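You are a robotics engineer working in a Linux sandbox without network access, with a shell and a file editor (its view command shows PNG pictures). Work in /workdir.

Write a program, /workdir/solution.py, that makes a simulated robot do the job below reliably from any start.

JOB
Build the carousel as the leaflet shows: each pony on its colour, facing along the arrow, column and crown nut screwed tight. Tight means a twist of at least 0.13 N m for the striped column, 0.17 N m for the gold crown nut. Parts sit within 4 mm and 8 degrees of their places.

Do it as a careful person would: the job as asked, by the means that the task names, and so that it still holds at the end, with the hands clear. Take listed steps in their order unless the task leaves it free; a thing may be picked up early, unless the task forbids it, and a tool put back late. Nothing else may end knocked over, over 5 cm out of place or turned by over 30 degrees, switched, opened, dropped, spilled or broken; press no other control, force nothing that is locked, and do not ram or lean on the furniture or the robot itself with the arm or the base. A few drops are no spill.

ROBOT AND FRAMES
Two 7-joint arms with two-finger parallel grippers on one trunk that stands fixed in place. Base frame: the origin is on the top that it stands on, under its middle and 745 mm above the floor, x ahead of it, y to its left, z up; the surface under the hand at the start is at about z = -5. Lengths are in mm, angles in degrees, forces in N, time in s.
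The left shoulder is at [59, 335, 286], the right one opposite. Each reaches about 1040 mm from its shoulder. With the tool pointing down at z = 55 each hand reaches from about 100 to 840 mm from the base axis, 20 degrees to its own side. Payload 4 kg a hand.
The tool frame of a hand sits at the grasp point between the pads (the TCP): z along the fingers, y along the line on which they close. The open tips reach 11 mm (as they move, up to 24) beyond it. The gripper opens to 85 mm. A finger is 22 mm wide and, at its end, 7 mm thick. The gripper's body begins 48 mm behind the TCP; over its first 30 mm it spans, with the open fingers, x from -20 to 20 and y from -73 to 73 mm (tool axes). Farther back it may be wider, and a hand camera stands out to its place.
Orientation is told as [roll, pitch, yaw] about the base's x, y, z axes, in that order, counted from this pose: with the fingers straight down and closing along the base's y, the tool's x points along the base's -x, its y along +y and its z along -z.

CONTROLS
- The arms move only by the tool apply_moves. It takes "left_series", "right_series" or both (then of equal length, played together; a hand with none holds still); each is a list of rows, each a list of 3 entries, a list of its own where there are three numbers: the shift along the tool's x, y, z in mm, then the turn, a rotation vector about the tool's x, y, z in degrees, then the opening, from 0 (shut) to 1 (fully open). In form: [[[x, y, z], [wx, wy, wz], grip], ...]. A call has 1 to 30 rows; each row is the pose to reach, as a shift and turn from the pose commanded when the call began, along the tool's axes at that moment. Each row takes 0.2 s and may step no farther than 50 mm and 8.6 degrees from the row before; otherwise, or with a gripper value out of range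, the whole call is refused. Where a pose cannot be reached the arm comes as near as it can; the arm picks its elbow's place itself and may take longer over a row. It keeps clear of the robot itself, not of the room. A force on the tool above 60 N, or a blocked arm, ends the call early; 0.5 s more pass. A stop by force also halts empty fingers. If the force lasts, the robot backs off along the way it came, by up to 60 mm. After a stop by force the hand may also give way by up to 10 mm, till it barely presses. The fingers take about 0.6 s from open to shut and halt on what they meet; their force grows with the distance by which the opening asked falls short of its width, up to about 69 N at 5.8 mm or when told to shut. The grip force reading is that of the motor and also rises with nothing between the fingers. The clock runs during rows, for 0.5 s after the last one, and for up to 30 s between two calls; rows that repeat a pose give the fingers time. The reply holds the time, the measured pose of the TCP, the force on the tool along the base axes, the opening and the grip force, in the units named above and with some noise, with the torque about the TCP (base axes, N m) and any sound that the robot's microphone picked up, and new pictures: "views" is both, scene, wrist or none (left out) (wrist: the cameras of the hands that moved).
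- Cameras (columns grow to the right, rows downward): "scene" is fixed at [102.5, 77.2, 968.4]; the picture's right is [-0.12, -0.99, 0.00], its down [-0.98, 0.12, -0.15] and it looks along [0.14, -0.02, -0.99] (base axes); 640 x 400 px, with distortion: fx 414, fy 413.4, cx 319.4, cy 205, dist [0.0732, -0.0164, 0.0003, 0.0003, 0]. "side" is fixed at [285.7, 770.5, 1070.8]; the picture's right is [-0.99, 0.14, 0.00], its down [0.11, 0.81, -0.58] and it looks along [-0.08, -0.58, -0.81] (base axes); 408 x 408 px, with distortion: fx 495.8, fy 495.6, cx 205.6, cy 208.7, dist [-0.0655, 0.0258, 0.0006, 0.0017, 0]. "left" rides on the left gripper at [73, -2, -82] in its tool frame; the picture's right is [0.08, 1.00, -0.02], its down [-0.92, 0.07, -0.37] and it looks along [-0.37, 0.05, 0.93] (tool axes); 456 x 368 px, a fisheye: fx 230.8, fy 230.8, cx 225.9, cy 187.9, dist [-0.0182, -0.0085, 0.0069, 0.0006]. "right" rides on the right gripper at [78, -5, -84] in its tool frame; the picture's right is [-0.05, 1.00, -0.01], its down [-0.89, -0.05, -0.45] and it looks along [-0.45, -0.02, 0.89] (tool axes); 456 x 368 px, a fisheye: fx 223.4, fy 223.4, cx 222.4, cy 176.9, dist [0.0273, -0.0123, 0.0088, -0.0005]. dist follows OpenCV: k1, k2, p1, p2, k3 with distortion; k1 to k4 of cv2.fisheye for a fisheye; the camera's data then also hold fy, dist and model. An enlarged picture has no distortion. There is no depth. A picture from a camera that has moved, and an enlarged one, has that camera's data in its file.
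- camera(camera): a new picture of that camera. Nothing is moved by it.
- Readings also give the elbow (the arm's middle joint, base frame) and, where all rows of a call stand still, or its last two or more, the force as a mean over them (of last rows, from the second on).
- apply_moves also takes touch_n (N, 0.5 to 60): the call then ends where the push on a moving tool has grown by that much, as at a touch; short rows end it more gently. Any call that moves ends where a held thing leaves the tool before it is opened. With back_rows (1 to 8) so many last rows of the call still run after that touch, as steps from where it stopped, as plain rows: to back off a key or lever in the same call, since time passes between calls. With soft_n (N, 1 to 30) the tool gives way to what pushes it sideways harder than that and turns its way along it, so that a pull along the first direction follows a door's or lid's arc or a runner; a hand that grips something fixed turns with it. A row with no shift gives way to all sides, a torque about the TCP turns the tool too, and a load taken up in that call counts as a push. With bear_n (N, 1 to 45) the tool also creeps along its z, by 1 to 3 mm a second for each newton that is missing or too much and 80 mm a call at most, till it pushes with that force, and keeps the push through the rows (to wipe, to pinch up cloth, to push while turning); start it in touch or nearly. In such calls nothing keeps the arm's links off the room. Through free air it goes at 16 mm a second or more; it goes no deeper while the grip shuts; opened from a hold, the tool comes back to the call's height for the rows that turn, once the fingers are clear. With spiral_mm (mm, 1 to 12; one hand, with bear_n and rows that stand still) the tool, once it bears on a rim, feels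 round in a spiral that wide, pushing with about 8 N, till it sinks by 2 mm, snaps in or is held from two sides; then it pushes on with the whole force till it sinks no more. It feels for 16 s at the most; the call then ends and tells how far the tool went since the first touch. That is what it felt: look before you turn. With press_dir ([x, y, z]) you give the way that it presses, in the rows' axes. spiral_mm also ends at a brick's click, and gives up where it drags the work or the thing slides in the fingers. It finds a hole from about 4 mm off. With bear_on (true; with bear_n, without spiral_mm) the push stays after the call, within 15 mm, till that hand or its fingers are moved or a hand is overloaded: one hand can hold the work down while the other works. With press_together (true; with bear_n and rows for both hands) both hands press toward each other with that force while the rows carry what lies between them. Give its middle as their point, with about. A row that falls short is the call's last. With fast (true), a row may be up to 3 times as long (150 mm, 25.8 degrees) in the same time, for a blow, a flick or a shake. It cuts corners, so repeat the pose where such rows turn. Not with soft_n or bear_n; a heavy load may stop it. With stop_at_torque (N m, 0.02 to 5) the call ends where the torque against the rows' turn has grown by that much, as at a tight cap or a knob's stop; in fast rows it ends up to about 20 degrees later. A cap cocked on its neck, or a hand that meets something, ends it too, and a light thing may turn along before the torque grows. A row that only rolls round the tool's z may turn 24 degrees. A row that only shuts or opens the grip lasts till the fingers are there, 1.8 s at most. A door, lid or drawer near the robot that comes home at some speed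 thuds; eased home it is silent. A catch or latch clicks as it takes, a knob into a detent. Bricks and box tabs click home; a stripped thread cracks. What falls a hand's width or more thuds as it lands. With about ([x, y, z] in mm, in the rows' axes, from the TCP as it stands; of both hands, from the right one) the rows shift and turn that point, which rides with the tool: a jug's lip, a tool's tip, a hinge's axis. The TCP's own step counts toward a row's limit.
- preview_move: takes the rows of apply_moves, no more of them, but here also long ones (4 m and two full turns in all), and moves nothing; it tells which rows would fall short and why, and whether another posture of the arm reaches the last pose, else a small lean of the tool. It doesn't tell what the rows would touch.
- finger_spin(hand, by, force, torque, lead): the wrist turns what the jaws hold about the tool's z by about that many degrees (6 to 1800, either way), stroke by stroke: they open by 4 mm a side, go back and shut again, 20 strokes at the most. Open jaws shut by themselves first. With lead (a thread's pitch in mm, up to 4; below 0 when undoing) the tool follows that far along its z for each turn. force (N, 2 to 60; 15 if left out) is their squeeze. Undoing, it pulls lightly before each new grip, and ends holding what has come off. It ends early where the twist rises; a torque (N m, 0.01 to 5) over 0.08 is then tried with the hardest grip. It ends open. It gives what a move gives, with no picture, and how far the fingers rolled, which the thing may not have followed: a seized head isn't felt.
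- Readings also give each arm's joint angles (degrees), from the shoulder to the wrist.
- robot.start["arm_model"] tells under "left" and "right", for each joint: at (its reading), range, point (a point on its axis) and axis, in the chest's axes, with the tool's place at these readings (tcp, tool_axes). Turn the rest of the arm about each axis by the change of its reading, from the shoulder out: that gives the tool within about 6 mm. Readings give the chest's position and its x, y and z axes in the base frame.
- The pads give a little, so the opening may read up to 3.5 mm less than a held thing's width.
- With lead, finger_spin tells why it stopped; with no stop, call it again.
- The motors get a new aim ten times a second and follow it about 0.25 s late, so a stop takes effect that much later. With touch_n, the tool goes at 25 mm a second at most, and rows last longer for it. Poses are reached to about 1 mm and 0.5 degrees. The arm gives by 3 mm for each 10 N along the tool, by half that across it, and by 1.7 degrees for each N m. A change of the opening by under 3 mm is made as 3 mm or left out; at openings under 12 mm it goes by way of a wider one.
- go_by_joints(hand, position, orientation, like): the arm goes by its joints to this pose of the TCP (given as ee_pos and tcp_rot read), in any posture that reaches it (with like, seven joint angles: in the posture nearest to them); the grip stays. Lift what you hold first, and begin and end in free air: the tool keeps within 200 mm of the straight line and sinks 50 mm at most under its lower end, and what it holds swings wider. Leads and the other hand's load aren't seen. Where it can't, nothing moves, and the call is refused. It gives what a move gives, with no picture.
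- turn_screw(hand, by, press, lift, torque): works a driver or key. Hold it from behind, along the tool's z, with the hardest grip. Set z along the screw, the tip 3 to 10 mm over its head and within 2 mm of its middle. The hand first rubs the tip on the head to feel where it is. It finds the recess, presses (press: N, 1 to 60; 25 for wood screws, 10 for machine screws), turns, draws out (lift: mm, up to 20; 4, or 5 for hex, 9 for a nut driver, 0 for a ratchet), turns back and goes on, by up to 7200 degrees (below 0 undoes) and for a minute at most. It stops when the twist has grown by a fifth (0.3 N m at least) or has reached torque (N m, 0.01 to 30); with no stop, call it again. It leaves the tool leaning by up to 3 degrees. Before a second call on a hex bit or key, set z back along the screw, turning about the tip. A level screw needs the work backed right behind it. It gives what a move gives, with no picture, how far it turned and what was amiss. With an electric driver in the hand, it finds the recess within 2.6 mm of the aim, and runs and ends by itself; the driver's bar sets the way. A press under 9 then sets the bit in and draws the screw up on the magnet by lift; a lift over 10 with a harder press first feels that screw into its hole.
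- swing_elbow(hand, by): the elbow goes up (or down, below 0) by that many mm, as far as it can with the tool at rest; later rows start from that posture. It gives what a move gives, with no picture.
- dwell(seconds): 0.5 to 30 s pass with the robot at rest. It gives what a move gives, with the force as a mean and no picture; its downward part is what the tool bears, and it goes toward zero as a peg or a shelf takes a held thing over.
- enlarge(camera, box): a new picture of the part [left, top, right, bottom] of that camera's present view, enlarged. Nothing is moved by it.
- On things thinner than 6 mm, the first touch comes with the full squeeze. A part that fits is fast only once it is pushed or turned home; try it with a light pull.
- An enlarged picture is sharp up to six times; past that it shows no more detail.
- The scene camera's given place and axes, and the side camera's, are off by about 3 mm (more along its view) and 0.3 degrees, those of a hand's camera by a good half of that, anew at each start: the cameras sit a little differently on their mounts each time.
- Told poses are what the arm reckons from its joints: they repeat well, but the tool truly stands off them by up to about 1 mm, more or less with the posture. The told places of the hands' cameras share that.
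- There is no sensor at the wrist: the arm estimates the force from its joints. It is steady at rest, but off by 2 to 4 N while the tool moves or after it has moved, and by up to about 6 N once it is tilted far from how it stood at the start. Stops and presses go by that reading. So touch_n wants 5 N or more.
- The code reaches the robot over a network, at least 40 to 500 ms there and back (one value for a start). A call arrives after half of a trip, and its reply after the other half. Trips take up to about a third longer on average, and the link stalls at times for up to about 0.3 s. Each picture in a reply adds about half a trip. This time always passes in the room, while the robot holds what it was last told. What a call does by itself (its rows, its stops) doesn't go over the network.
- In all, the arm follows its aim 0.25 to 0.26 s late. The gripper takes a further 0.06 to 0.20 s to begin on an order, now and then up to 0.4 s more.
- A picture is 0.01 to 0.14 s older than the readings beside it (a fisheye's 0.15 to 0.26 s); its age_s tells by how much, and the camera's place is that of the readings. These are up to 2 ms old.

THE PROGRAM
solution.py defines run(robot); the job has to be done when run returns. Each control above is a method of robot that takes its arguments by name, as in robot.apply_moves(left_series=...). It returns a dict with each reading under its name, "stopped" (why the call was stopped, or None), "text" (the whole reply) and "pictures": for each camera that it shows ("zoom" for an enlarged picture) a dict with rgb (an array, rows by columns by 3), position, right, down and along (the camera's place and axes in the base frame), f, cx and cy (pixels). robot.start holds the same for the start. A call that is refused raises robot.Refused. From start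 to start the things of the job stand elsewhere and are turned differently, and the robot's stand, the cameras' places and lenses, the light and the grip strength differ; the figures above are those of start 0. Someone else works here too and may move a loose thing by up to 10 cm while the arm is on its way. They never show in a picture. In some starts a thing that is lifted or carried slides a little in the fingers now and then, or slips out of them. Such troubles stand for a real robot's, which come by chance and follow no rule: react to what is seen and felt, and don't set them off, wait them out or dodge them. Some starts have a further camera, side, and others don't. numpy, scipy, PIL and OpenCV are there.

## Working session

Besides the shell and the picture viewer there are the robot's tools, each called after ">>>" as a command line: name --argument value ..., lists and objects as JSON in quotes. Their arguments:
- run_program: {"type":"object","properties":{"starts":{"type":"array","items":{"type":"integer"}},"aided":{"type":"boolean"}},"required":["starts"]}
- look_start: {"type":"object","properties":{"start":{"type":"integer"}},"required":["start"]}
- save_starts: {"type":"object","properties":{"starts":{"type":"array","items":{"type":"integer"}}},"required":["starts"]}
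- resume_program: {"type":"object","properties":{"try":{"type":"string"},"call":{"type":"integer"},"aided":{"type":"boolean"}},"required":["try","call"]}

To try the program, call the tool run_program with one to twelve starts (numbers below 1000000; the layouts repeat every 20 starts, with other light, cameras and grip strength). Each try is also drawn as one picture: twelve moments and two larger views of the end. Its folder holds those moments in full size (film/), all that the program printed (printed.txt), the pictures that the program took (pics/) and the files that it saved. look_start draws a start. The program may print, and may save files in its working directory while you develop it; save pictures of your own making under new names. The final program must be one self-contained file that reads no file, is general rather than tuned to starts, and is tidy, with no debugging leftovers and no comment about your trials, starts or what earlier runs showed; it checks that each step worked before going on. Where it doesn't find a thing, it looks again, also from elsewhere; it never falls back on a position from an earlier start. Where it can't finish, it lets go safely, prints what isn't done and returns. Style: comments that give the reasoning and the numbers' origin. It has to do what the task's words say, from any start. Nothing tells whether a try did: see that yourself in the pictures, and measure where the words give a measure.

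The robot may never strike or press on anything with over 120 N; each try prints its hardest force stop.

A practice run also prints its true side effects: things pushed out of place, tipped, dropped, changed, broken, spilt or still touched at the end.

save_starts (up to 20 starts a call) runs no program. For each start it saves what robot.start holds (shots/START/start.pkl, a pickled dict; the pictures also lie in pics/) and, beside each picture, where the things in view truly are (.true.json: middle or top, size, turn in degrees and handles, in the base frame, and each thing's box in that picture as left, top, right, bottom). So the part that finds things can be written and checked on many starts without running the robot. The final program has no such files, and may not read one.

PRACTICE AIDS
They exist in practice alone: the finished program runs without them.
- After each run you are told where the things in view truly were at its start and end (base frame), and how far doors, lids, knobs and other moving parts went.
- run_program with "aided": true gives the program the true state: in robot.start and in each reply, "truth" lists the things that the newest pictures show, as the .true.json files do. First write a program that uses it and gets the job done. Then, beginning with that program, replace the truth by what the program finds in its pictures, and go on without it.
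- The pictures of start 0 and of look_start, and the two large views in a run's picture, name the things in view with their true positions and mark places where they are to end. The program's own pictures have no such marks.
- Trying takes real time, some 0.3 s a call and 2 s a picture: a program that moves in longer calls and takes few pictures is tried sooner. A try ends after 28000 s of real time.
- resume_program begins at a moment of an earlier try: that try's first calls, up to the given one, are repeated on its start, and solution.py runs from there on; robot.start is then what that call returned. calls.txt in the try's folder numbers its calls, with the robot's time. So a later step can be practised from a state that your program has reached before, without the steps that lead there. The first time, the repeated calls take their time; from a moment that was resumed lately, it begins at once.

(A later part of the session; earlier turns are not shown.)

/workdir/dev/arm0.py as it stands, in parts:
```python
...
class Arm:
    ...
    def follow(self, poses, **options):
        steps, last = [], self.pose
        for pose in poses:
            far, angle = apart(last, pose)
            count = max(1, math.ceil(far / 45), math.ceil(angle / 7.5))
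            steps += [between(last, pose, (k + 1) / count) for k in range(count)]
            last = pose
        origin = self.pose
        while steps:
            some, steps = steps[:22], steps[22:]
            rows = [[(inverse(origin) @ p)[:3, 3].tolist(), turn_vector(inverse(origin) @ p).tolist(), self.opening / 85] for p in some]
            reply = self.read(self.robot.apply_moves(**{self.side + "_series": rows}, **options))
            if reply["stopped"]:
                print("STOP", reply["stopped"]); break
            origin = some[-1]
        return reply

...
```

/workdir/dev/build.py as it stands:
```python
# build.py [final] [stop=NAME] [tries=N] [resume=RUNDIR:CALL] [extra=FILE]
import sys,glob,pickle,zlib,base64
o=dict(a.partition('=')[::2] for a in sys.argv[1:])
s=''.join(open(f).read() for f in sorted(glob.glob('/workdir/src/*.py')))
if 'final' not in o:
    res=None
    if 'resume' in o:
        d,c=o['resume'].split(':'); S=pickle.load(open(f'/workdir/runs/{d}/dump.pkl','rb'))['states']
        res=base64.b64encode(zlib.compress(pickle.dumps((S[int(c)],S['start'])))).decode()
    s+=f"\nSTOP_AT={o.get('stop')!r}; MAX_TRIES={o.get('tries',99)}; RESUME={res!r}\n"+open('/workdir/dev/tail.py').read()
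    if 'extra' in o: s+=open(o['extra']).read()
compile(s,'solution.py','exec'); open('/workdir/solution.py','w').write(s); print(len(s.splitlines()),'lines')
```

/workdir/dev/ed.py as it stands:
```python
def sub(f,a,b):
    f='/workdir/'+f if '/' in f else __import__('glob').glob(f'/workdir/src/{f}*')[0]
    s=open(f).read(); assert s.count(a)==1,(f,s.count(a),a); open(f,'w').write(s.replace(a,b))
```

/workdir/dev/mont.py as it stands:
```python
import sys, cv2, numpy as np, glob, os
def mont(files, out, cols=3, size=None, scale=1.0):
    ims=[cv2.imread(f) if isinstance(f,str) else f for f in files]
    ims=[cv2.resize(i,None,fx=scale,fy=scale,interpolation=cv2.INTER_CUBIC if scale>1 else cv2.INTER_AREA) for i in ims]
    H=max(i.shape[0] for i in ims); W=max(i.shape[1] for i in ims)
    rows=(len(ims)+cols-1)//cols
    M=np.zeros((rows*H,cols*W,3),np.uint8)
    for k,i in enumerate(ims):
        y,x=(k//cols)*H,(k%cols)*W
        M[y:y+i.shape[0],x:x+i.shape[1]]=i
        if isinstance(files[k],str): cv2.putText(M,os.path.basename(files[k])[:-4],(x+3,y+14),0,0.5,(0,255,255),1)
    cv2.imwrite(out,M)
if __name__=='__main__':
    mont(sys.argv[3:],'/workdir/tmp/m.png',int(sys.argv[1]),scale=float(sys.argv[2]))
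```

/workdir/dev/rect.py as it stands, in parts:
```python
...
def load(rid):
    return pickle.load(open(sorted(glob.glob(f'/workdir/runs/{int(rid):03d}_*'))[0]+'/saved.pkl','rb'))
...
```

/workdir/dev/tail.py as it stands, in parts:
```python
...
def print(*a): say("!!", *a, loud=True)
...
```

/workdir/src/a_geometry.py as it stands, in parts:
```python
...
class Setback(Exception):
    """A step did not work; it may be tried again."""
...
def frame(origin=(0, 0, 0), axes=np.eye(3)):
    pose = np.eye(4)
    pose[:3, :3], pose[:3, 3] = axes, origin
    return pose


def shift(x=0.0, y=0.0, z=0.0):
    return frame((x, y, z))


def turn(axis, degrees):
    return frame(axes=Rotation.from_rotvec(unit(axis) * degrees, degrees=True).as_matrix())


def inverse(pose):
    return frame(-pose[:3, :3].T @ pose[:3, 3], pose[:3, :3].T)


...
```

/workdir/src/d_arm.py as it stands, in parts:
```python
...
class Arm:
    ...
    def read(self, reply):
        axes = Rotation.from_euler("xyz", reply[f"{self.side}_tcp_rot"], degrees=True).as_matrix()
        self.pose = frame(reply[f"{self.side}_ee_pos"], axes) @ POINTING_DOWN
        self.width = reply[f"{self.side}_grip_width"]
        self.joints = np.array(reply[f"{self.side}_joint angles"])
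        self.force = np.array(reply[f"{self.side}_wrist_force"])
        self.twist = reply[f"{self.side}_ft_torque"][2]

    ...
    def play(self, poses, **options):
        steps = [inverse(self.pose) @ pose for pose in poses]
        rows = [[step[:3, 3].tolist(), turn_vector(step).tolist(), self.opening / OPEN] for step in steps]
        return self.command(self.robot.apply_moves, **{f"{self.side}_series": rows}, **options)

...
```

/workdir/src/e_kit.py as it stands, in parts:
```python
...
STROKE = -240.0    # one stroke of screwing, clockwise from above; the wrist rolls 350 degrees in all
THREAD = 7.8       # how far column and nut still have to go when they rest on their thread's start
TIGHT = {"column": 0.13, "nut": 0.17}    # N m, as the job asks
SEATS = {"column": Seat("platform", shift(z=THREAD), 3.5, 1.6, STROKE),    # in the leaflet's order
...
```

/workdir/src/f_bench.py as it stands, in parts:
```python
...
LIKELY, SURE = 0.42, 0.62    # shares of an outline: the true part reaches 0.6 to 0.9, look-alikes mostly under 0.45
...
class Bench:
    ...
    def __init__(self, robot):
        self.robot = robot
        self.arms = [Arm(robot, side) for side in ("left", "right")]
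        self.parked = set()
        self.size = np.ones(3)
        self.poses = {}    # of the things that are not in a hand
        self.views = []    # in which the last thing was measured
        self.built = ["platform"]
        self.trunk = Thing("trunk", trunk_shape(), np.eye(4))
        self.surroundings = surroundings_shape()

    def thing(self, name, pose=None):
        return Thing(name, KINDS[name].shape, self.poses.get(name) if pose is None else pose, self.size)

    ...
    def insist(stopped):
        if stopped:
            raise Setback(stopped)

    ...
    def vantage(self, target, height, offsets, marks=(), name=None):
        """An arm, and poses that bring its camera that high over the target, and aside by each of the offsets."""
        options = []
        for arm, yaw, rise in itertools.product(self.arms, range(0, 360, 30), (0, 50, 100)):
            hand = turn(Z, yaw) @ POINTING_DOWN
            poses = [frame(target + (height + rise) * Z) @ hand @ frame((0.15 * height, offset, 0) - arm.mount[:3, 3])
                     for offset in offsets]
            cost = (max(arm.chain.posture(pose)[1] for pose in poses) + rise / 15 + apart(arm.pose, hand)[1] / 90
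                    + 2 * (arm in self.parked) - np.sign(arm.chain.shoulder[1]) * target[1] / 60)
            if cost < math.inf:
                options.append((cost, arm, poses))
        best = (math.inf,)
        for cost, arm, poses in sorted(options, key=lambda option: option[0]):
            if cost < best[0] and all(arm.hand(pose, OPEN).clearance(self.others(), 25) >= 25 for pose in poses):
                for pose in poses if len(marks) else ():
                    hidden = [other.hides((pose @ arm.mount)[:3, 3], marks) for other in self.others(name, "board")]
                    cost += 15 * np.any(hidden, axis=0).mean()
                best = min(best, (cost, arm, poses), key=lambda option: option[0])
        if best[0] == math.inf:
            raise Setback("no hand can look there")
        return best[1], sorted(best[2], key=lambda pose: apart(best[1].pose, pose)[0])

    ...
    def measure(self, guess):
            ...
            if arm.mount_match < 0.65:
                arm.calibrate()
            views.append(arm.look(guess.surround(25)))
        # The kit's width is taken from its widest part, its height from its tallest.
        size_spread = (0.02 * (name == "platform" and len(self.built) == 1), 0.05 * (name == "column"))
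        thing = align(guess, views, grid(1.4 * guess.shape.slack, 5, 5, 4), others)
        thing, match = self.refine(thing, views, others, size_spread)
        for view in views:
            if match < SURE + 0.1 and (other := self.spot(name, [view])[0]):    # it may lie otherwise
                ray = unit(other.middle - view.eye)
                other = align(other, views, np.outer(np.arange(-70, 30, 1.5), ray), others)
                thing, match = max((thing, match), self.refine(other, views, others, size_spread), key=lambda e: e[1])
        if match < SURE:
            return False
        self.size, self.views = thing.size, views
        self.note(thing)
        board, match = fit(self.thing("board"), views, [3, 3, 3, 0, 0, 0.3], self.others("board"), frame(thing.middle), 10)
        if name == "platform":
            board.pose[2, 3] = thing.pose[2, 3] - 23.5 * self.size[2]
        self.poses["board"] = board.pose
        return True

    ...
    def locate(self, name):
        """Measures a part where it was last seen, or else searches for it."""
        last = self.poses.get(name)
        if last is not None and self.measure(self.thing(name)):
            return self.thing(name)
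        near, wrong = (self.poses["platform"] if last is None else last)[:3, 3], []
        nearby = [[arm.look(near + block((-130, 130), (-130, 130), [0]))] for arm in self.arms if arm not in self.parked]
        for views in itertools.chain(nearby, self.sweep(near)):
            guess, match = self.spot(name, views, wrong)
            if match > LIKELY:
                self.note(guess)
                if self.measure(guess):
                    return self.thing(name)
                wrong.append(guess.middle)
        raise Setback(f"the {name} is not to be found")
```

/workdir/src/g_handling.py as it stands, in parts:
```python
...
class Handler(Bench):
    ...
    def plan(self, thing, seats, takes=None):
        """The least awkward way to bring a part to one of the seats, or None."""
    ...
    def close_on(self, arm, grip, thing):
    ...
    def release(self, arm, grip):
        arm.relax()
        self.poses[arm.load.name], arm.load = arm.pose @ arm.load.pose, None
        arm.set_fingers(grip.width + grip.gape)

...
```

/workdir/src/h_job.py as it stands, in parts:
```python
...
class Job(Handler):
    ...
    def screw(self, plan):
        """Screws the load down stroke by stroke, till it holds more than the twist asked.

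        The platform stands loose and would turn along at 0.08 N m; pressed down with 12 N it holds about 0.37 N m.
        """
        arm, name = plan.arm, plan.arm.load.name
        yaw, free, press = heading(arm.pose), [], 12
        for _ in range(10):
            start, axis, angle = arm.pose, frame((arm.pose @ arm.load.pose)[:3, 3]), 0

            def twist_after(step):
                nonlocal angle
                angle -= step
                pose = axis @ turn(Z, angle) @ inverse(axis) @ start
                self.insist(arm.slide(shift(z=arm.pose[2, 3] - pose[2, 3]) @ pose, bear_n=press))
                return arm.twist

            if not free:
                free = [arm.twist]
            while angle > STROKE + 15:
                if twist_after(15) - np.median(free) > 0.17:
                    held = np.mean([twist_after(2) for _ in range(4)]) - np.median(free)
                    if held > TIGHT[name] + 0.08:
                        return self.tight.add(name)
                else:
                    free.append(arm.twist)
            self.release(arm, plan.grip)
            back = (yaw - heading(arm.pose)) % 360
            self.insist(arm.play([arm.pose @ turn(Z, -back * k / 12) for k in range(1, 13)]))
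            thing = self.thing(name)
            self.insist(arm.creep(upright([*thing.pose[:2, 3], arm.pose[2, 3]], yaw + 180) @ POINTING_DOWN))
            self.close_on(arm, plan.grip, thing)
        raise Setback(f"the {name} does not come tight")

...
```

```bash
cd /workdir; ls runs/011_start0 | tr '\n' ' '; grep -v "bear_n" runs/011_start0/log.txt | cut -c1-200 | head -90
```

```text
calls.txt dump.pkl f001_0.jpg f001_1.jpg f002_0.jpg f002_1.jpg f003_0.jpg f003_1.jpg f004_0.jpg f004_1.jpg f005_0.jpg f005_1.jpg f007_0.jpg f007_1.jpg f008_0.jpg f008_1.jpg f009_0.jpg f009_1.jpg f010_0.jpg f010_1.jpg f012_0.jpg f013_0.jpg f014_0.jpg f015_0.jpg f016_0.jpg f017_0.jpg f018_0.jpg f019_0.jpg f020_0.jpg f021_0.jpg f022_0.jpg f022_1.jpg f023_0.jpg f023_1.jpg f024_0.jpg f024_1.jpg f025_0.jpg f025_1.jpg film film.png log.txt pics printed.txt solution.py [   1    4.6] swing -> left [199.9 572.  379.7] yaw -30.0 lean 179.8 q [-58.  -5.   2.  98.   0.  87.  90.] like [-60.  -5.  -0.  98.   0.  87.  90.]
[   2    8.6] swing -> right [ 199.6 -572.1  380. ] yaw 29.8 lean 179.8 q [-57.  -5.   3.  98.   0.  87.  90.] like [-60.  -5.  -0.  98.  -0.  87.  90.]
[   8    8.6] spot -> platform m=0.92 [291.1  74.   19.9] yaw -79.7 lean 0.3| err [-1.9  1.  -1.2] yaw 0 tilt 0 age 7
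[   8    8.6] fit#1 spot_board board m=0.68 moved [-11.7   0.4  -0.1] [311.   77.9  -3.7] yaw -79.7 lean 0.3 | err [-1.   0.9 -3.8] yaw 0 tilt 0 age 7
[   8    8.6] fit#2 spot_board board m=0.68 moved [ 0.3  0.5 -0. ] [311.   77.9  -3.7] yaw -79.7 lean 0.3 | err [-1.   1.  -3.8] yaw 0 tilt 0 age 7
[   8    8.6] fit#3 spot_board board m=0.68 moved [ 0.3  0.4 -0. ] [311.   77.9  -3.7] yaw -79.7 lean 0.3 | err [-1.   0.9 -3.8] yaw 0 tilt 0 age 7
[   8    8.6] spot -> platform m=0.92 [291.2  74.   19.4] yaw -79.7 lean 0.2| err [-1.8  1.  -1.7] yaw 0 tilt 0 age 7
[   8    8.6] spot -> canopy m=0.83 [ 398.1 -141.     1.8] yaw 44.3 lean 0.1| err [-3.   1.   1.3] yaw 0 tilt 0 age 0
[   8    8.6] spot -> column m=0.66 [254.4 -86.6  -3.8] yaw -0.6 lean 0.3| err [-1.7 -0.3 -3.8] yaw 176 tilt 0 age 0
[   8    8.6] spot -> teal pony m=0.75 [189.1 331.2  -3.2] yaw -79.7 lean 5.6| err [-1.7  2.7 -4. ] yaw 0 tilt 7 age 0
[   8    8.6] spot -> purple pony m=0.79 [290.7 248.2  -3.7] yaw -79.5 lean 6.8| err [-0.8  1.9 -4.6] yaw 0 tilt 7 age 0
[   8    8.6] spot -> pink pony m=0.73 [206.1 231.9  -3.3] yaw -79.9 lean 4.5| err [-2.1  2.5 -4. ] yaw 0 tilt 5 age 0
[   8    8.6] spot -> yellow pony m=0.70 [272.6 346.1  -3. ] yaw -79.8 lean 7.0| err [-0.8  3.1 -4. ] yaw 0 tilt 8 age 0
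[   8    8.6] spot -> nut m=0.76 [ 196.8 -168.7   -4. ] yaw -0.2 lean 1.5| err [-3.3  0.7  1. ] yaw 79 tilt 0 age 0
[   8    8.6] spot -> pennant m=0.86 [320.4 223.8  -0.8] yaw 159.9 lean 86.6| err [-0.7  2.6 -3. ] yaw 1 tilt 87 age 0
[   8    8.6] measure platform
[   9   30.6]  swing -> left [280.6 146.7 113.2] yaw -30.0 lean 179.8 q [ 39.  17.  -1. 131.   1.  32. -11.] like [ 40.  16.  -0. 131.   0.  32. -10.]
[   9   30.6]  set_fingers -> left 85.0 reads 85.3
[  13   33.6]   fit#4 calibrate pads m=0.82 moved [-2.4  0.7 -1.2] [282.2 145.4 115. ] yaw -30.0 lean 179.8 
[  13   33.6]  calibrate -> left [-2.  -0.3  1.8] 0.82
[  16   37.6]  set_fingers -> left 85.0 reads 85.3
[  18   39.0]  fit#5 measure platform m=0.90 moved [0. 0. 0.] [291.7  74.   21.7] yaw -79.4 lean 0.2 | err [-1.4  1.   0.6] yaw 1 tilt 0 age 0
[  18   39.0]  fit#6 measure board m=0.22 moved [0.2 0.8 2.4] [311.2  78.7  -1.3] yaw -79.2 lean 0.3 | err [-0.8  1.7 -1.4] yaw 1 tilt 0 age 0
[  18   39.0] measure -> True size [0.997 0.997 1.   ]
[  18   39.0] advance column
[  18   39.0]  measure column
[  19   47.3]   swing -> left [199.8 572.2 380. ] yaw -29.7 lean 179.7 q [-57.  -5.   3.  98.   0.  87.  89.] like [-60.  -5.  -0.  98.   0.  87.  90.]
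[  20   53.4]   swing -> right [ 249.8 -163.6  208.5] yaw 29.9 lean 179.8 q [ 16.   1. -26. 126.   1.  53. -12.] like [ 41.   0.  -0. 127.   0.  53. -11.]
[  20   53.4]   set_fingers -> right 85.0 reads 85.3
[  24   56.4]    fit#7 calibrate pads m=0.81 moved [1.4 0.8 0.6] [ 249.2 -163.8  209.1] yaw 29.9 lean 179.8 
[  24   56.4]   calibrate -> right [0.6 0.1 0.6] 0.81
[  27   60.6]   set_fingers -> right 85.0 reads 85.3
[  29   61.9]   fit#8 measure column m=0.68 moved [-0.  0.  0.] [254.5 -85.7  -0.1] yaw 2.3 lean 0.2 | err [-1.4  0.1 -0.3] yaw 179 tilt 0 age 0
[  29   61.9]   spot -> column m=0.77 [254.6 -85.9   1.5] yaw 1.7 lean 0.5| err [-1.  -0.3  1.5] yaw 179 tilt 0 age 0
[  29   61.9]   fit#9 measure column m=0.68 moved [0. 0. 0.] [254.5 -85.7  -0.1] yaw 2.3 lean 0.2 | err [-1.4  0.1 -0.3] yaw 179 tilt 0 age 0
[  29   61.9]   spot -> column m=0.70 [254.7 -85.7   1.4] yaw 1.1 lean 0.3| err [-1.3  0.7  1.4] yaw 178 tilt 0 age 0
[  29   61.9]   fit#10 measure column m=0.68 moved [-0. -0. -0.] [254.5 -85.7  -0.1] yaw 2.4 lean 0.2 | err [-1.4  0.1 -0.3] yaw 179 tilt 0 age 0
[  29   61.9]   fit#11 measure board m=0.13 moved [-1.  -0.4  0.9] [310.2  78.3  -0.9] yaw -79.4 lean 0.3 | err [-1.8  1.3 -0.9] yaw 1 tilt 0 age 0
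[  29   61.9]  measure -> True size [0.997 0.997 0.997]
[  29   61.9]  misfit -> column [150.1 -65.8 -30.1] yaw 81.7 lean 0.3
[  29   61.9]  plan -> right tool [254.7 -86.   92.9] yaw -177.7 lean 179.8 to platform tool [291.9  74.2 122.5] yaw 175.6 lean 179.8 cpu 21
[  29   61.9]  grasp 
[  30   69.6]   set_fingers -> right 46.0 reads 46.1
[  31   79.3]   swing -> right [254.1 -86.4 168.1] yaw -177.8 lean 179.8 q [ 50.  12.  -1. 122.   0.  46. 131.] like [ 51.  12.  -0. 122.  -0.  46. 131.]
[  33   80.6]   fit#12 sight column m=0.76 moved [ 2.4 -0.1  0.1] [257.1 -85.9  -0. ] yaw 2.6 lean 0.1 | err [ 1.  -0.  -0.2] yaw 180 tilt 0 age 0
[  33   80.6]   fit#13 sight column m=0.76 moved [0.2 2.1 0.1] [257.1 -85.9  -0. ] yaw 2.6 lean 0.1 | err [ 1.  -0.  -0.2] yaw 180 tilt 0 age 0
[  38   89.8]   slide {'touch_n': 7.0} left [-0.5 -0.8 -0.1] [257.4 -85.3  96.1] yaw -177.7 lean 179.8 F [-1.3 -2.4  0.4] T 0.01 w 46.1
[  43   95.8]   set_fingers -> right 22.9 reads 28.4
[  43   95.8]  put 
[  46  101.1]   swing -> right [291.6  74.3 151.3] yaw 175.4 lean 179.7 q [ 58.  31.  -2.  96.   1.  54. 114.] like [ 60.  31.  -0.  96.  -0.  54. 115.]
[  48  102.4]   fit#14 aim column m=0.71 moved [-0.1 -0.2 -0.2] [291.4  74.2  57.9] yaw -3.8 lean 0.2 | err [ 1.3  0.  -0.2] yaw -180 tilt 0 age 0
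[  48  102.4]   fit#15 aim column m=0.69 moved [ 0.6 -0.2  2.6] [291.8  74.2  56.7] yaw -6.9 lean 0.2 | err [ 1.9  0.  -1.5] yaw 177 tilt 0 age 0
[  48  102.4]   fit#16 aim platform m=0.89 moved [ 2.  -1.3  0.8] [293.6  72.7  22.5] yaw -79.6 lean 0.2 | err [ 0.6 -0.3  1.4] yaw 0 tilt 0 age 0
[  48  102.4]   fit#17 aim platform m=0.89 moved [-0.5  1.2  0.8] [293.6  72.7  22.5] yaw -79.6 lean 0.2 | err [ 0.6 -0.3  1.4] yaw 0 tilt 0 age 0
[  51  105.8]   fit#18 aim column m=0.71 moved [ 0.1 -0.1  0.4] [293.7  72.9  43.9] yaw -4.2 lean 0.1 | err [ 0.8  0.  -0.3] yaw 180 tilt 0 age 0
[  51  105.8]   fit#19 aim column m=0.70 moved [ 1.6 -0.2 -0.8] [293.5  72.9  44.8] yaw -5.3 lean 0.2 | err [0.3 0.  0.6] yaw 179 tilt 0 age 0
[  51  105.8]   fit#20 aim platform m=0.90 moved [0.  0.2 0.1] [293.7  72.9  22.6] yaw -79.6 lean 0.2 | err [ 0.6 -0.1  1.5] yaw 0 tilt 0 age 0
[  51  105.8]   fit#21 aim platform m=0.90 moved [0.  0.2 0.1] [293.7  72.9  22.6] yaw -79.6 lean 0.2 | err [ 0.6 -0.1  1.5] yaw 0 tilt 0 age 0
[  56  113.9]   stopped: stopped in row 12 (right hand): the force on the tool changed by as much as was asked; the commanded pose now 
[  56  113.9]   slide {'touch_n': 7.0} left [ 0.5  0.6 -7.8] [293.9  72.9 123.5] yaw 174.1 lean 179.4 F [-1.2 -1.6  1. ] T -0.08 w 28.4
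[  56  113.9]  screw 
[  71  131.9]   release 
[  74  135.7]    set_fingers -> right 46.0 reads 46.1
[  80  145.3]   set_fingers -> right 22.9 reads 29.3
[  95  163.3]   release 
[  98  166.7]    set_fingers -> right 46.0 reads 46.1
[ 104  176.6]   set_fingers -> right 22.9 reads 28.4
[ 119  194.5]   release 
[ 122  197.8]    set_fingers -> right 46.0 reads 46.1
[ 128  208.0]   set_fingers -> right 22.9 reads 29.3
[ 143  225.9]   release 
[ 146  229.5]    set_fingers -> right 46.0 reads 46.1
[ 152  239.7]   set_fingers -> right 22.9 reads 28.4
[ 171  261.7]  screw -> {'column'}
[ 171  261.7]  release 
[ 175  266.4]   set_fingers -> right 46.0 reads 46.1
[ 175  266.4]  set_fingers -> right 46.0 reads 46.1
[ 175  266.4]  withdraw 
[ 176  268.5] advance column
[ 176  268.5]  measure column
[ 177  280.6]   swing -> right [ 199.7 -572.2  379.6] yaw 29.8 lean 179.9 q [-55.  -5.   5.  98.   0.  87.  90.] like [-60.  -5.  -0.  98.  -0.  87.  90.]
[ 178  286.6]   swing -> left [287.5 137.  232.2] yaw -30.1 lean 179.9 q [ 36.   4.  -5. 117.   0.  59. -11.] like [ 40.   4.   0. 117.   0.  59. -10.]
[ 178  286.6]   set_fingers -> left 85.0 reads 85.3
[ 181  290.3]   set_fingers -> left 85.0 reads 85.3
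[ 183  291.6]   fit#22 measure column m=0.52 moved [ 0.  -0.   0.1] [290.4  67.7  21.4] yaw -54.7 lean 0.2 | err [-1.3  0.7 -1.6] yaw 179 tilt 0 age 0
[ 183  291.6]   spot -> column m=0.40 [287.3  66.1   1.2] yaw 0.5 lean 1.0| err [ -5.  -2. -22.] yaw -126 tilt 0 age 0
[ 183  291.6]   fit#23 measure column m=0.52 moved [ 0. -0. -0.] [290.4  67.7  21.5] yaw 3.1 lean 0.2 | err [-1.3  0.7 -1.5] yaw -123 tilt 0 age 0
[ 183  291.6]   spot -> column m=0.47 [290.6  71.2   3.2] yaw 0.4 lean 0.8| err [ -1.7   5.1 -19.9] yaw -126 tilt 0 age 0
[ 183  291.6]   fit#24 measure column m=0.52 moved [0. 0. 0.] [290.5  67.7  21.5] yaw 2.1 lean 0.2 | err [-1.3  0.7 -1.5] yaw -124 tilt 0 age 0
[ 183  291.6]  measure -> False size [0.997 0.997 0.997]
```

```bash
cd /workdir; grep "bear_n" runs/011_start0/log.txt | sed 's/slide {.bear_n.: 12}//; s/  */ /g' | awk 'NR%3==0 || NR>72' | cut -c1-200
```

```text
[ 59 117.5] left [ 0.3 -0.3 0.3] [293.8 72.6 122.9] yaw 129.3 lean 179.2 F [-3. -6. 11.4] T -0.09 w 28.4
[ 62 121.1] left [ 0.1 -0.8 0.1] [293.7 72.6 122.6] yaw 84.6 lean 179.2 F [-5.1 -3.6 12.3] T -0.09 w 28.4
[ 65 124.7] left [-0.7 0.2 0.1] [293.9 71.4 122.2] yaw 39.2 lean 179.1 F [-2.9 1.8 10.2] T 0.03 w 28.4
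[ 68 128.3] left [-0.8 0.2 0.2] [293.4 71.7 121.8] yaw -5.9 lean 179.1 F [-0.8 -0.3 15.4] T 0.05 w 28.4
[ 71 131.9] left [0.3 0.8 0.5] [292.2 71.7 121.4] yaw -50.7 lean 179.2 F [2.3 0.4 9.7] T 0.01 w 28.4
[ 83 148.9] left [-0.1 -0.6 0.1] [292.4 70.3 120.5] yaw 129.1 lean 179.9 F [-1.8 -4.1 11.6] T 0.07 w 29.3
[ 86 152.5] left [-0.2 -0.5 0.4] [292.1 70.1 119.9] yaw 84.3 lean 179.9 F [-2.1 -2.4 12.8] T 0.03 w 29.3
[ 89 156.1] left [ 0.3 0.1 -0.2] [291.3 69.7 119.9] yaw 39.1 lean 179.9 F [0.4 2. 9.2] T -0.19 w 29.3
[ 92 159.8] left [0.3 0.2 0.2] [291.2 70. 119.5] yaw -5.9 lean 180.0 F [-2.7 -3. 13.6] T -0.17 w 29.3
[ 95 163.3] left [ 0. -0. 0.1] [291.6 70.6 119. ] yaw -51.0 lean 179.8 F [-2.4 -2.5 10.9] T -0.06 w 29.3
[ 107 180.2] left [-0.1 -0.5 0.1] [291.7 70.5 118.5] yaw 129.6 lean 179.9 F [-1.1 -6. 11.4] T -0.09 w 28.4
[ 110 183.7] left [-0. -0.4 0.1] [291.9 70.6 118.2] yaw 84.4 lean 179.8 F [-0.3 -1.9 11.3] T -0.15 w 28.4
[ 113 187.3] left [ 0.1 -0. 0.3] [292.1 70.2 117.7] yaw 39.2 lean 179.8 F [-0.1 -0.8 11.3] T -0.06 w 28.4
[ 116 190.9] left [ 0.1 -0.1 0.1] [292.3 70. 117.4] yaw -5.5 lean 179.7 F [-1.4 -0.1 9.8] T -0.08 w 28.4
[ 119 194.5] left [-0. 0. 0.1] [292.4 69.6 117. ] yaw -50.7 lean 179.6 F [-3.2 -0.2 12.4] T 0.03 w 28.4
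[ 131 211.6] left [-0.2 -0.4 0.1] [292.3 69.3 114.3] yaw 129.3 lean 179.9 F [-2. -1.8 8.3] T -0.18 w 29.3
[ 134 215.2] left [-0.4 -0.5 0.1] [292.2 69.3 114. ] yaw 84.1 lean 179.7 F [ 1. -0.1 10.4] T -0.10 w 29.3
[ 137 218.7] left [0.6 0.6 0.1] [290.9 68.4 113.7] yaw 39.5 lean 179.9 F [ 1.1 -1. 12.8] T -0.05 w 29.3
[ 140 222.3] left [0.3 0.7 0.1] [291.1 68.6 113.3] yaw -6.1 lean 179.9 F [-1.9 -4.6 12.1] T -0.12 w 29.3
[ 143 225.9] left [-0. 0.1 0.1] [291.6 69.5 113.1] yaw -50.8 lean 179.7 F [-2.5 -6.4 12.7] T -0.07 w 29.3
[ 155 243.3] left [-0. -0.2 0.1] [292.2 69.3 112.8] yaw 128.8 lean 179.8 F [-1.3 -5.7 11.5] T -0.06 w 28.4
[ 158 246.8] left [ 0.7 -0.2 0.1] [291.6 69.4 112.5] yaw 83.9 lean 180.0 F [-3.7 -5.1 12.1] T -0.07 w 28.4
[ 161 250.5] left [-0.1 -0.9 0.1] [292.5 70. 112.1] yaw 38.8 lean 179.9 F [-4.3 1.2 10. ] T -0.07 w 28.4
[ 164 254.2] left [-0.8 -0.4 0.1] [293.3 69.4 111.6] yaw -6.2 lean 180.0 F [-2.5 0.6 11.2] T -0.10 w 28.4
[ 165 255.4] left [-0.9 -0.5 0.1] [293.3 69.4 111.5] yaw -21.1 lean 179.9 F [-2.5 3.3 10.7] T -0.01 w 28.4
[ 166 256.6] left [-0.7 0.1 0.1] [293.1 68.8 111.4] yaw -35.7 lean 179.8 F [-0.1 -0.1 9. ] T 0.06 w 28.4
[ 167 257.8] left [-0.7 0.7 0.3] [293.1 68.1 111.1] yaw -50.8 lean 179.8 F [-0.3 -1.1 12.3] T 0.21 w 28.4
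[ 168 258.8] left [-0.3 0.8 0.3] [292.7 68. 110.8] yaw -52.9 lean 179.7 F [ 0.5 -2. 11.7] T 0.33 w 28.4
[ 169 259.8] left [ 0.4 0.7 -0.1] [292. 68.1 110.9] yaw -54.9 lean 179.8 F [-1. -3.4 13.8] T 0.28 w 28.7
[ 170 260.8] left [0.5 0.2 0.1] [291.9 68.6 110.8] yaw -57.2 lean 179.8 F [ 0.1 -2.7 11.8] T 0.28 w 28.7
[ 171 261.7] left [ 0.5 -0.3 0. ] [291.9 69.1 110.8] yaw -59.0 lean 179.7 F [-1.4 -2. 12.8] T 0.25 w 28.7
```

```bash
cd /workdir; cat > dev/fm.py <<'E'
# fm.py RUN:start cols scale fitnumbers... (n or n_i)  -> tmp/m.png ; several RUN:start groups allowed as tokens with ':'
import sys,glob; sys.path.insert(0,'/workdir/dev')
from mont import mont
fs=[]; cols,scale=int(sys.argv[2]),float(sys.argv[3])
for a in [sys.argv[1]]+sys.argv[4:]:
    if ':' in a: r,s=a.split(':'); d=f'/workdir/runs/{int(r):03d}_start{s}'; continue
    n,_,i=a.partition('_'); fs+=sorted(glob.glob(f'{d}/f{int(n):03d}_{i or "*"}.jpg'))
import cv2
mont([cv2.imread(f) for f in fs],'/workdir/tmp/m.png',cols,scale=scale)
E
python3 dev/fm.py 11:0 3 0.7 22 12 18 20 8_0; python3 - <<'E'
import pickle
D=pickle.load(open('/workdir/runs/011_start0/dump.pkl','rb'))
for c,v in D['views'].items():
    for t in v['truth']:
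        if 'canopy' in t['name']: print(c,t['centre'],end='; ')
E
```

```text
3 [401.0, -142.0, 23.0]; 4 [401.0, -142.0, 23.0]; 5 [401.0, -142.0, 23.0]; 6 [401.0, -142.0, 23.0]; 7 [401.0, -142.0, 23.0]; 8 [401.0, -142.0, 23.0]; 11 [401.0, -142.0, 23.0]; 13 [401.0, -142.0, 23.0]; 15 [401.0, -142.0, 23.0]; 18 [401.0, -142.0, 23.0]; 22 [401.0, -142.0, 23.0]; 24 [401.0, -142.0, 23.0]; 26 [401.0, -142.0, 23.0]; 29 [401.0, -142.0, 23.0]; 33 [401.0, -142.0, 23.0]; 48 [378.0, -121.0, 23.0]; 51 [378.0, -121.0, 23.0]; 180 [378.0, -126.0, 23.0]; 183 [378.0, -126.0, 23.0]; 185 [378.0, -126.0, 23.0]; 187 [378.0, -126.0, 23.0]; 188 [378.0, -126.0, 23.0]; 189 [378.0, -126.0, 23.0]; 190 [378.0, -126.0, 23.0]; 191 [378.0, -126.0, 23.0]; 192 [378.0, -126.0, 23.0]; 195 [378.0, -126.0, 23.0]; 198 [378.0, -126.0, 23.0]; 203 [378.0, -126.0, 23.0]; 207 [378.0, -126.0, 23.0]; 210 [378.0, -126.0, 23.0]; 213 [378.0, -126.0, 23.0]; 217 [378.0, -126.0, 23.0]; 221 [378.0, -126.0, 23.0]; 225 [378.0, -126.0, 23.0]; 228 [378.0, -126.0, 23.0]; 232 [378.0, -126.0, 23.0]; 235 [378.0, -126.0, 23.0]; 239 [378.0, -126.0, 23.0]; 243 [378.0, -126.0, 23.0]; 246 [378.0, -126.0, 23.0]; 
```

View /workdir/tmp/m.png

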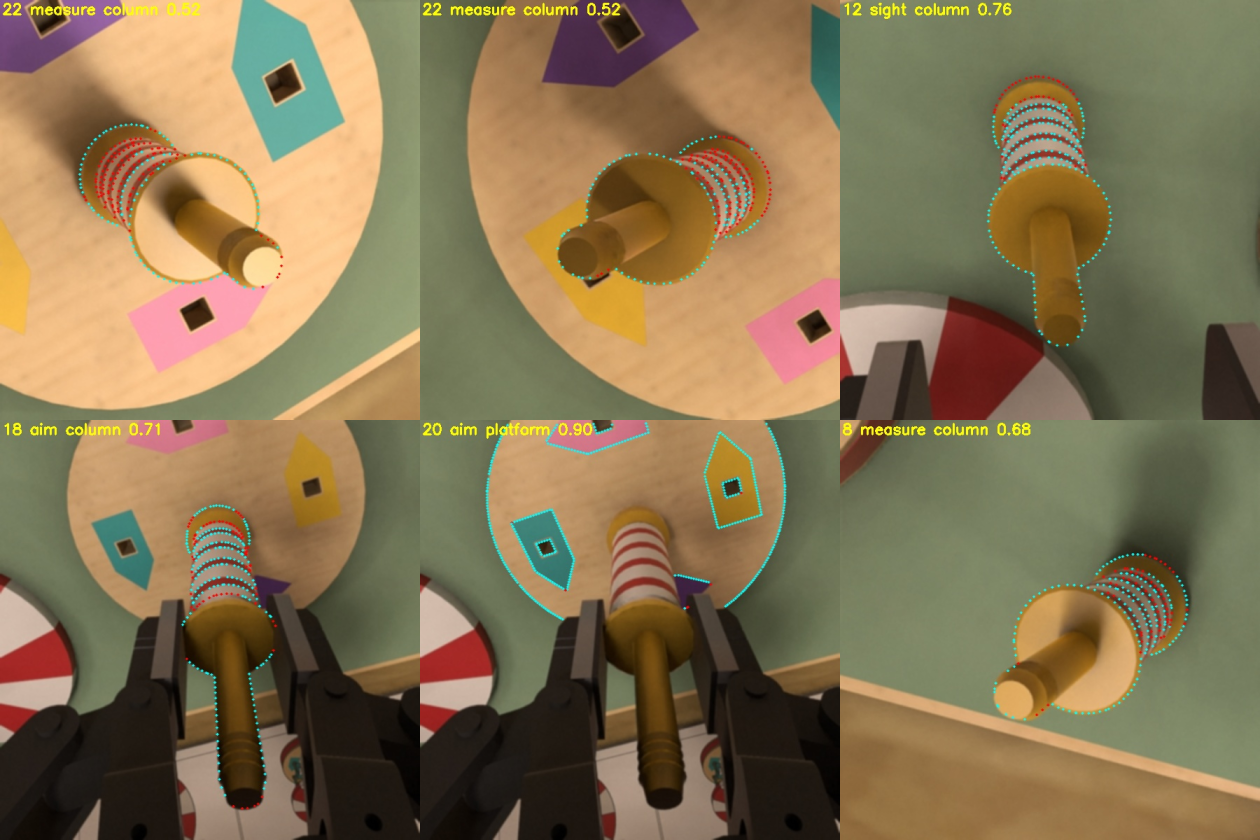

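```bash
cd /workdir; python3 - <<'E'
import sys; sys.path.insert(0,'dev')
from ed import sub
sub('f_','''        if match < SURE:
            return False
        self.size, self.views''','''        if match < (LIKELY if name in self.known and np.linalg.norm(thing.middle - guess.middle) < 6 else SURE - 0.07):
            return False
        self.known.add(name)
        self.size, self.views''')
sub('f_','''        self.views = []    # in''','''        self.known = set()    # things whose place a close look has confirmed
        self.views = []    # in''')
sub('f_','''        near, wrong = (self.poses''','''        self.known.discard(name)
        near, wrong = (self.poses''')
sub('f_','''if match < SURE + 0.1 and (other''','''if match < SURE and (other''')
sub('f_','''frame((0.15 * height, offset, 0)''','''frame((0.3 * height, offset, 0)''')
s=open('src/h_job.py').read()
a=s.index("        arm, name = plan.arm, plan.arm.load.name\n        yaw, free")
b=s.index('        raise Setback(f"the {name} does not come tight")')
s=s[:a]+'''        arm, name = plan.arm, plan.arm.load.name
        top, free, steps = arm.pose[2, 3], [arm.twist], round(-STROKE / 15)

        def twist_after(degrees):
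            self.insist(arm.play([arm.pose @ turn(Z, degrees)], bear_n=12))
            return arm.twist - np.median(free)

        for stroke in range(1, 10):
            angle = 0
            while angle < -STROKE - 10:
                angle += 15
                if twist_after(15) < 0.17:
                    free.append(arm.twist)
                    continue
                angle += 8
                if np.mean([twist_after(2) for _ in range(4)]) > TIGHT[name] + 0.08:
                    return self.tight.add(name)
            self.release(arm, plan.grip)
            sink = arm.pose[2, 3] - top + min(THREAD, stroke * PITCH * -STROKE / 360)
            self.insist(arm.play([arm.pose @ turn(Z, -angle * k / 12) for k in range(1, 13)]
                                 + [arm.pose @ turn(Z, -angle) @ shift(z=sink)]))
            self.close_on(arm, plan.grip, self.thing(name, arm.pose @ inverse(plan.hold)))
'''.replace(", steps =",' =').replace(", round(-STROKE / 15)","")+s[b:]
open('src/h_job.py','w').write(s)
sub('e_','''TIGHT = {''','''PITCH = 2.4        # of both threads
TIGHT = {''')
E
python3 dev/build.py tries=3
```

```text
1425 lines
```

>>> run_program --starts '[0,1,2]' --aided true

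```text
start 0: the program ran to its end; ended at 295 s after 183 calls; force stops 0; side effects: none; picture: runs/012_start0/film.png
truly, at the start (base frame, mm): pink carousel pony middle [209.0, 226.0, 49.0], turned -80.0 degrees; teal carousel pony middle [191.0, 324.0, 49.0], turned -80.0 degrees; purple carousel pony middle [293.0, 240.0, 49.0], turned -80.0 degrees; yellow carousel pony middle [273.0, 338.0, 49.0], turned -80.0 degrees; striped canopy middle [401.0, -142.0, 23.0], turned 44.0 degrees; blue pennant middle [320.0, 253.0, 4.0], turned 159.0 degrees; striped column middle [256.0, -86.0, 65.0], turned -177.0 degrees; gold crown nut middle [200.0, -169.0, 11.0], turned -79.0 degrees; carousel leaflet middle [575.0, 138.0, 127.0], turned -78.0 degrees; book middle [421.0, 573.0, 98.0], turned -33.0 degrees; carousel platform middle [293.0, 73.0, 17.0], turned -80.0 degrees; green work board middle [312.0, 77.0, 4.0], turned -80.0 degrees; pink t-shirt middle [428.0, -385.0, 27.0], its own corners (two of the hem, then the upper outer ends) [[447.0, -462.0, -4.0], [425.0, -393.0, -4.0], [516.0, -319.0, -4.0], [362.0, -453.0, -4.0]], the middle of its top edge [435.0, -299.0, 0.0], 20% lying open
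truly, at the end (base frame, mm): pink carousel pony middle [210.0, 226.0, 49.0], turned -80.0 degrees; teal carousel pony middle [192.0, 324.0, 49.0], turned -80.0 degrees; purple carousel pony middle [293.0, 241.0, 49.0], turned -80.0 degrees; yellow carousel pony middle [271.0, 339.0, 49.0], turned -80.0 degrees; striped canopy middle [365.0, -110.0, 23.0], turned 46.0 degrees; blue pennant middle [321.0, 254.0, 4.0], turned 159.0 degrees; striped column middle [294.0, 74.0, 88.0], turned 148.0 degrees; gold crown nut middle [200.0, -169.0, 11.0], turned -79.0 degrees; carousel platform middle [294.0, 74.0, 17.0], turned -81.0 degrees; green work board middle [313.0, 78.0, 4.0], turned -80.0 degrees; carousel leaflet middle [575.0, 138.0, 127.0], turned -78.0 degrees
[ 167  269.3] !! no hand can look there
[ 173  282.3] !! no hand can look there
[ 178  288.3] !! no hand can look there
[ 183  294.3] halted
[ 183  294.3] built 1 tries 6 cpu 24 pics 25

start 1: the program ran to its end; ended at 1047 s after 724 calls; force stops 0; side effects: carousel column was turned back after it was tightened; picture: runs/012_start1/film.png
truly, at the start (base frame, mm): pink carousel pony middle [239.0, 244.0, 52.0], turned -79.0 degrees; teal carousel pony middle [256.0, 153.0, 52.0], turned -79.0 degrees; purple carousel pony middle [334.0, 168.0, 52.0], turned -79.0 degrees; yellow carousel pony middle [316.0, 259.0, 52.0], turned -79.0 degrees; striped canopy middle [433.0, -187.0, 25.0], turned -126.0 degrees; blue pennant middle [282.0, 314.0, 3.0], turned -8.0 degrees; striped column middle [312.0, -112.0, 69.0], turned -60.0 degrees; gold crown nut middle [250.0, -86.0, 15.0], turned 156.0 degrees; carousel leaflet middle [630.0, 6.0, 129.0], turned -79.0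 degrees; carousel platform middle [336.0, 11.0, 20.0], turned -79.0 degrees; green work board middle [354.0, 15.0, 6.0], turned -79.0 degrees; toilet roll middle [574.0, 376.0, 45.0], turned -72.0 degrees; pink t-shirt middle [476.0, -445.0, 28.0], its own corners (two of the hem, then the upper outer ends) [[496.0, -522.0, -2.0], [474.0, -453.0, -2.0], [563.0, -378.0, -3.0], [411.0, -514.0, -3.0]], the middle of its top edge [482.0, -359.0, 1.0], 20% lying open
truly, at the end (base frame, mm): pink carousel pony middle [243.0, 247.0, 52.0], turned -79.0 degrees; teal carousel pony middle [261.0, 155.0, 52.0], turned -79.0 degrees; purple carousel pony middle [338.0, 170.0, 52.0], turned -79.0 degrees; yellow carousel pony middle [321.0, 261.0, 52.0], turned -79.0 degrees; striped canopy middle [436.0, -183.0, 25.0], turned -126.0 degrees; blue pennant middle [286.0, 317.0, 3.0], turned -22.0 degrees; striped column middle [431.0, 5.0, 94.0], turned -33.0 degrees; gold crown nut middle [144.0, -166.0, 9.0], turned 43.0 degrees; carousel leaflet middle [630.0, 6.0, 129.0], turned -79.0 degrees; carousel platform middle [431.0, 5.0, 20.0], turned -64.0 degrees; green work board middle [358.0, 19.0, 6.0], turned -79.0 degrees; toilet roll middle [574.0, 376.0, 45.0], turned -72.0 degrees
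[ 252  379.7]  !! stopped in row 1 (right hand): the force on the tool changed by as much as was asked; the commanded pose now lies on the row's line, as far along as the tool got
[ 254  383.4] !! the column does not come tight
[ 484  705.9]  !! stopped in row 1 (right hand): the force on the tool changed by as much as was asked; the commanded pose now lies on the row's line, as far along as the tool got
[ 486  709.1] !! the column does not come tight
[ 707 1018.8]  !! stopped in row 2 (right hand): the force on the tool changed by as much as was asked; the commanded pose now lies on the row's line, as far along as the tool got
[ 709 1022.1] !! the column does not come tight
[ 724 1046.8] halted
[ 724 1046.8] built 0 tries 4 cpu 37 pics 35

start 2: the program ran to its end; ended at 493 s after 243 calls; force stops 0; side effects: none; picture: runs/012_start2/film.png
truly, at the start (base frame, mm): pink carousel pony middle [225.0, 239.0, 50.0], turned -81.0 degrees; teal carousel pony middle [240.0, 146.0, 50.0], turned -81.0 degrees; purple carousel pony middle [319.0, 159.0, 50.0], turned -81.0 degrees; yellow carousel pony middle [304.0, 252.0, 50.0], turned -81.0 degrees; striped canopy middle [432.0, -182.0, 23.0], turned -16.0 degrees; blue pennant middle [264.0, 330.0, -2.0], turned 18.0 degrees; striped column middle [280.0, -150.0, 67.0], turned 47.0 degrees; gold crown nut middle [164.0, -126.0, 6.0], turned 90.0 degrees; carousel leaflet middle [579.0, 122.0, 126.0], turned -82.0 degrees; pink t-shirt middle [443.0, -461.0, 25.0], its own corners (two of the hem, then the upper outer ends) [[461.0, -538.0, -5.0], [441.0, -469.0, -5.0], [532.0, -397.0, -5.0], [377.0, -528.0, -5.0]], the middle of its top edge [452.0, -375.0, -1.0], 20% lying open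; carousel platform middle [317.0, -1.0, 17.0], turned -81.0 degrees; green work board middle [336.0, 2.0, 3.0], turned -81.0 degrees; succulent middle [391.0, 487.0, 46.0], turned -137.0 degrees; water jug middle [243.0, -458.0, 59.0], turned -59.0 degrees
truly, at the end (base frame, mm): pink carousel pony middle [225.0, 239.0, 50.0], turned -81.0 degrees; teal carousel pony middle [240.0, 146.0, 50.0], turned -81.0 degrees; purple carousel pony middle [319.0, 159.0, 50.0], turned -81.0 degrees; yellow carousel pony middle [304.0, 252.0, 50.0], turned -81.0 degrees; striped canopy middle [432.0, -182.0, 23.0], turned -16.0 degrees; blue pennant middle [264.0, 330.0, -2.0], turned 18.0 degrees; striped column middle [280.0, -150.0, 67.0], turned 47.0 degrees; gold crown nut middle [164.0, -126.0, 6.0], turned 90.0 degrees; carousel platform middle [317.0, -1.0, 17.0], turned -81.0 degrees; green work board middle [336.0, 2.0, 3.0], turned -81.0 degrees; carousel leaflet middle [579.0, 122.0, 126.0], turned -82.0 degrees; water jug middle [243.0, -458.0, 59.0], turned -59.0 degrees; pink t-shirt middle [443.0, -461.0, 25.0], its own corners (two of the hem, then the upper outer ends) [[461.0, -538.0, -5.0], [441.0, -469.0, -5.0], [532.0, -397.0, -5.0], [377.0, -528.0, -5.0]], the middle of its top edge [452.0, -375.0, -1.0], 20% lying open
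[  86  180.4] !! the column is not to be found
[ 164  336.4] !! the column is not to be found
[ 237  483.4] !! the column is not to be found
[ 243  492.5] halted
[ 243  492.5] built 0 tries 4 cpu 114 pics 96
```

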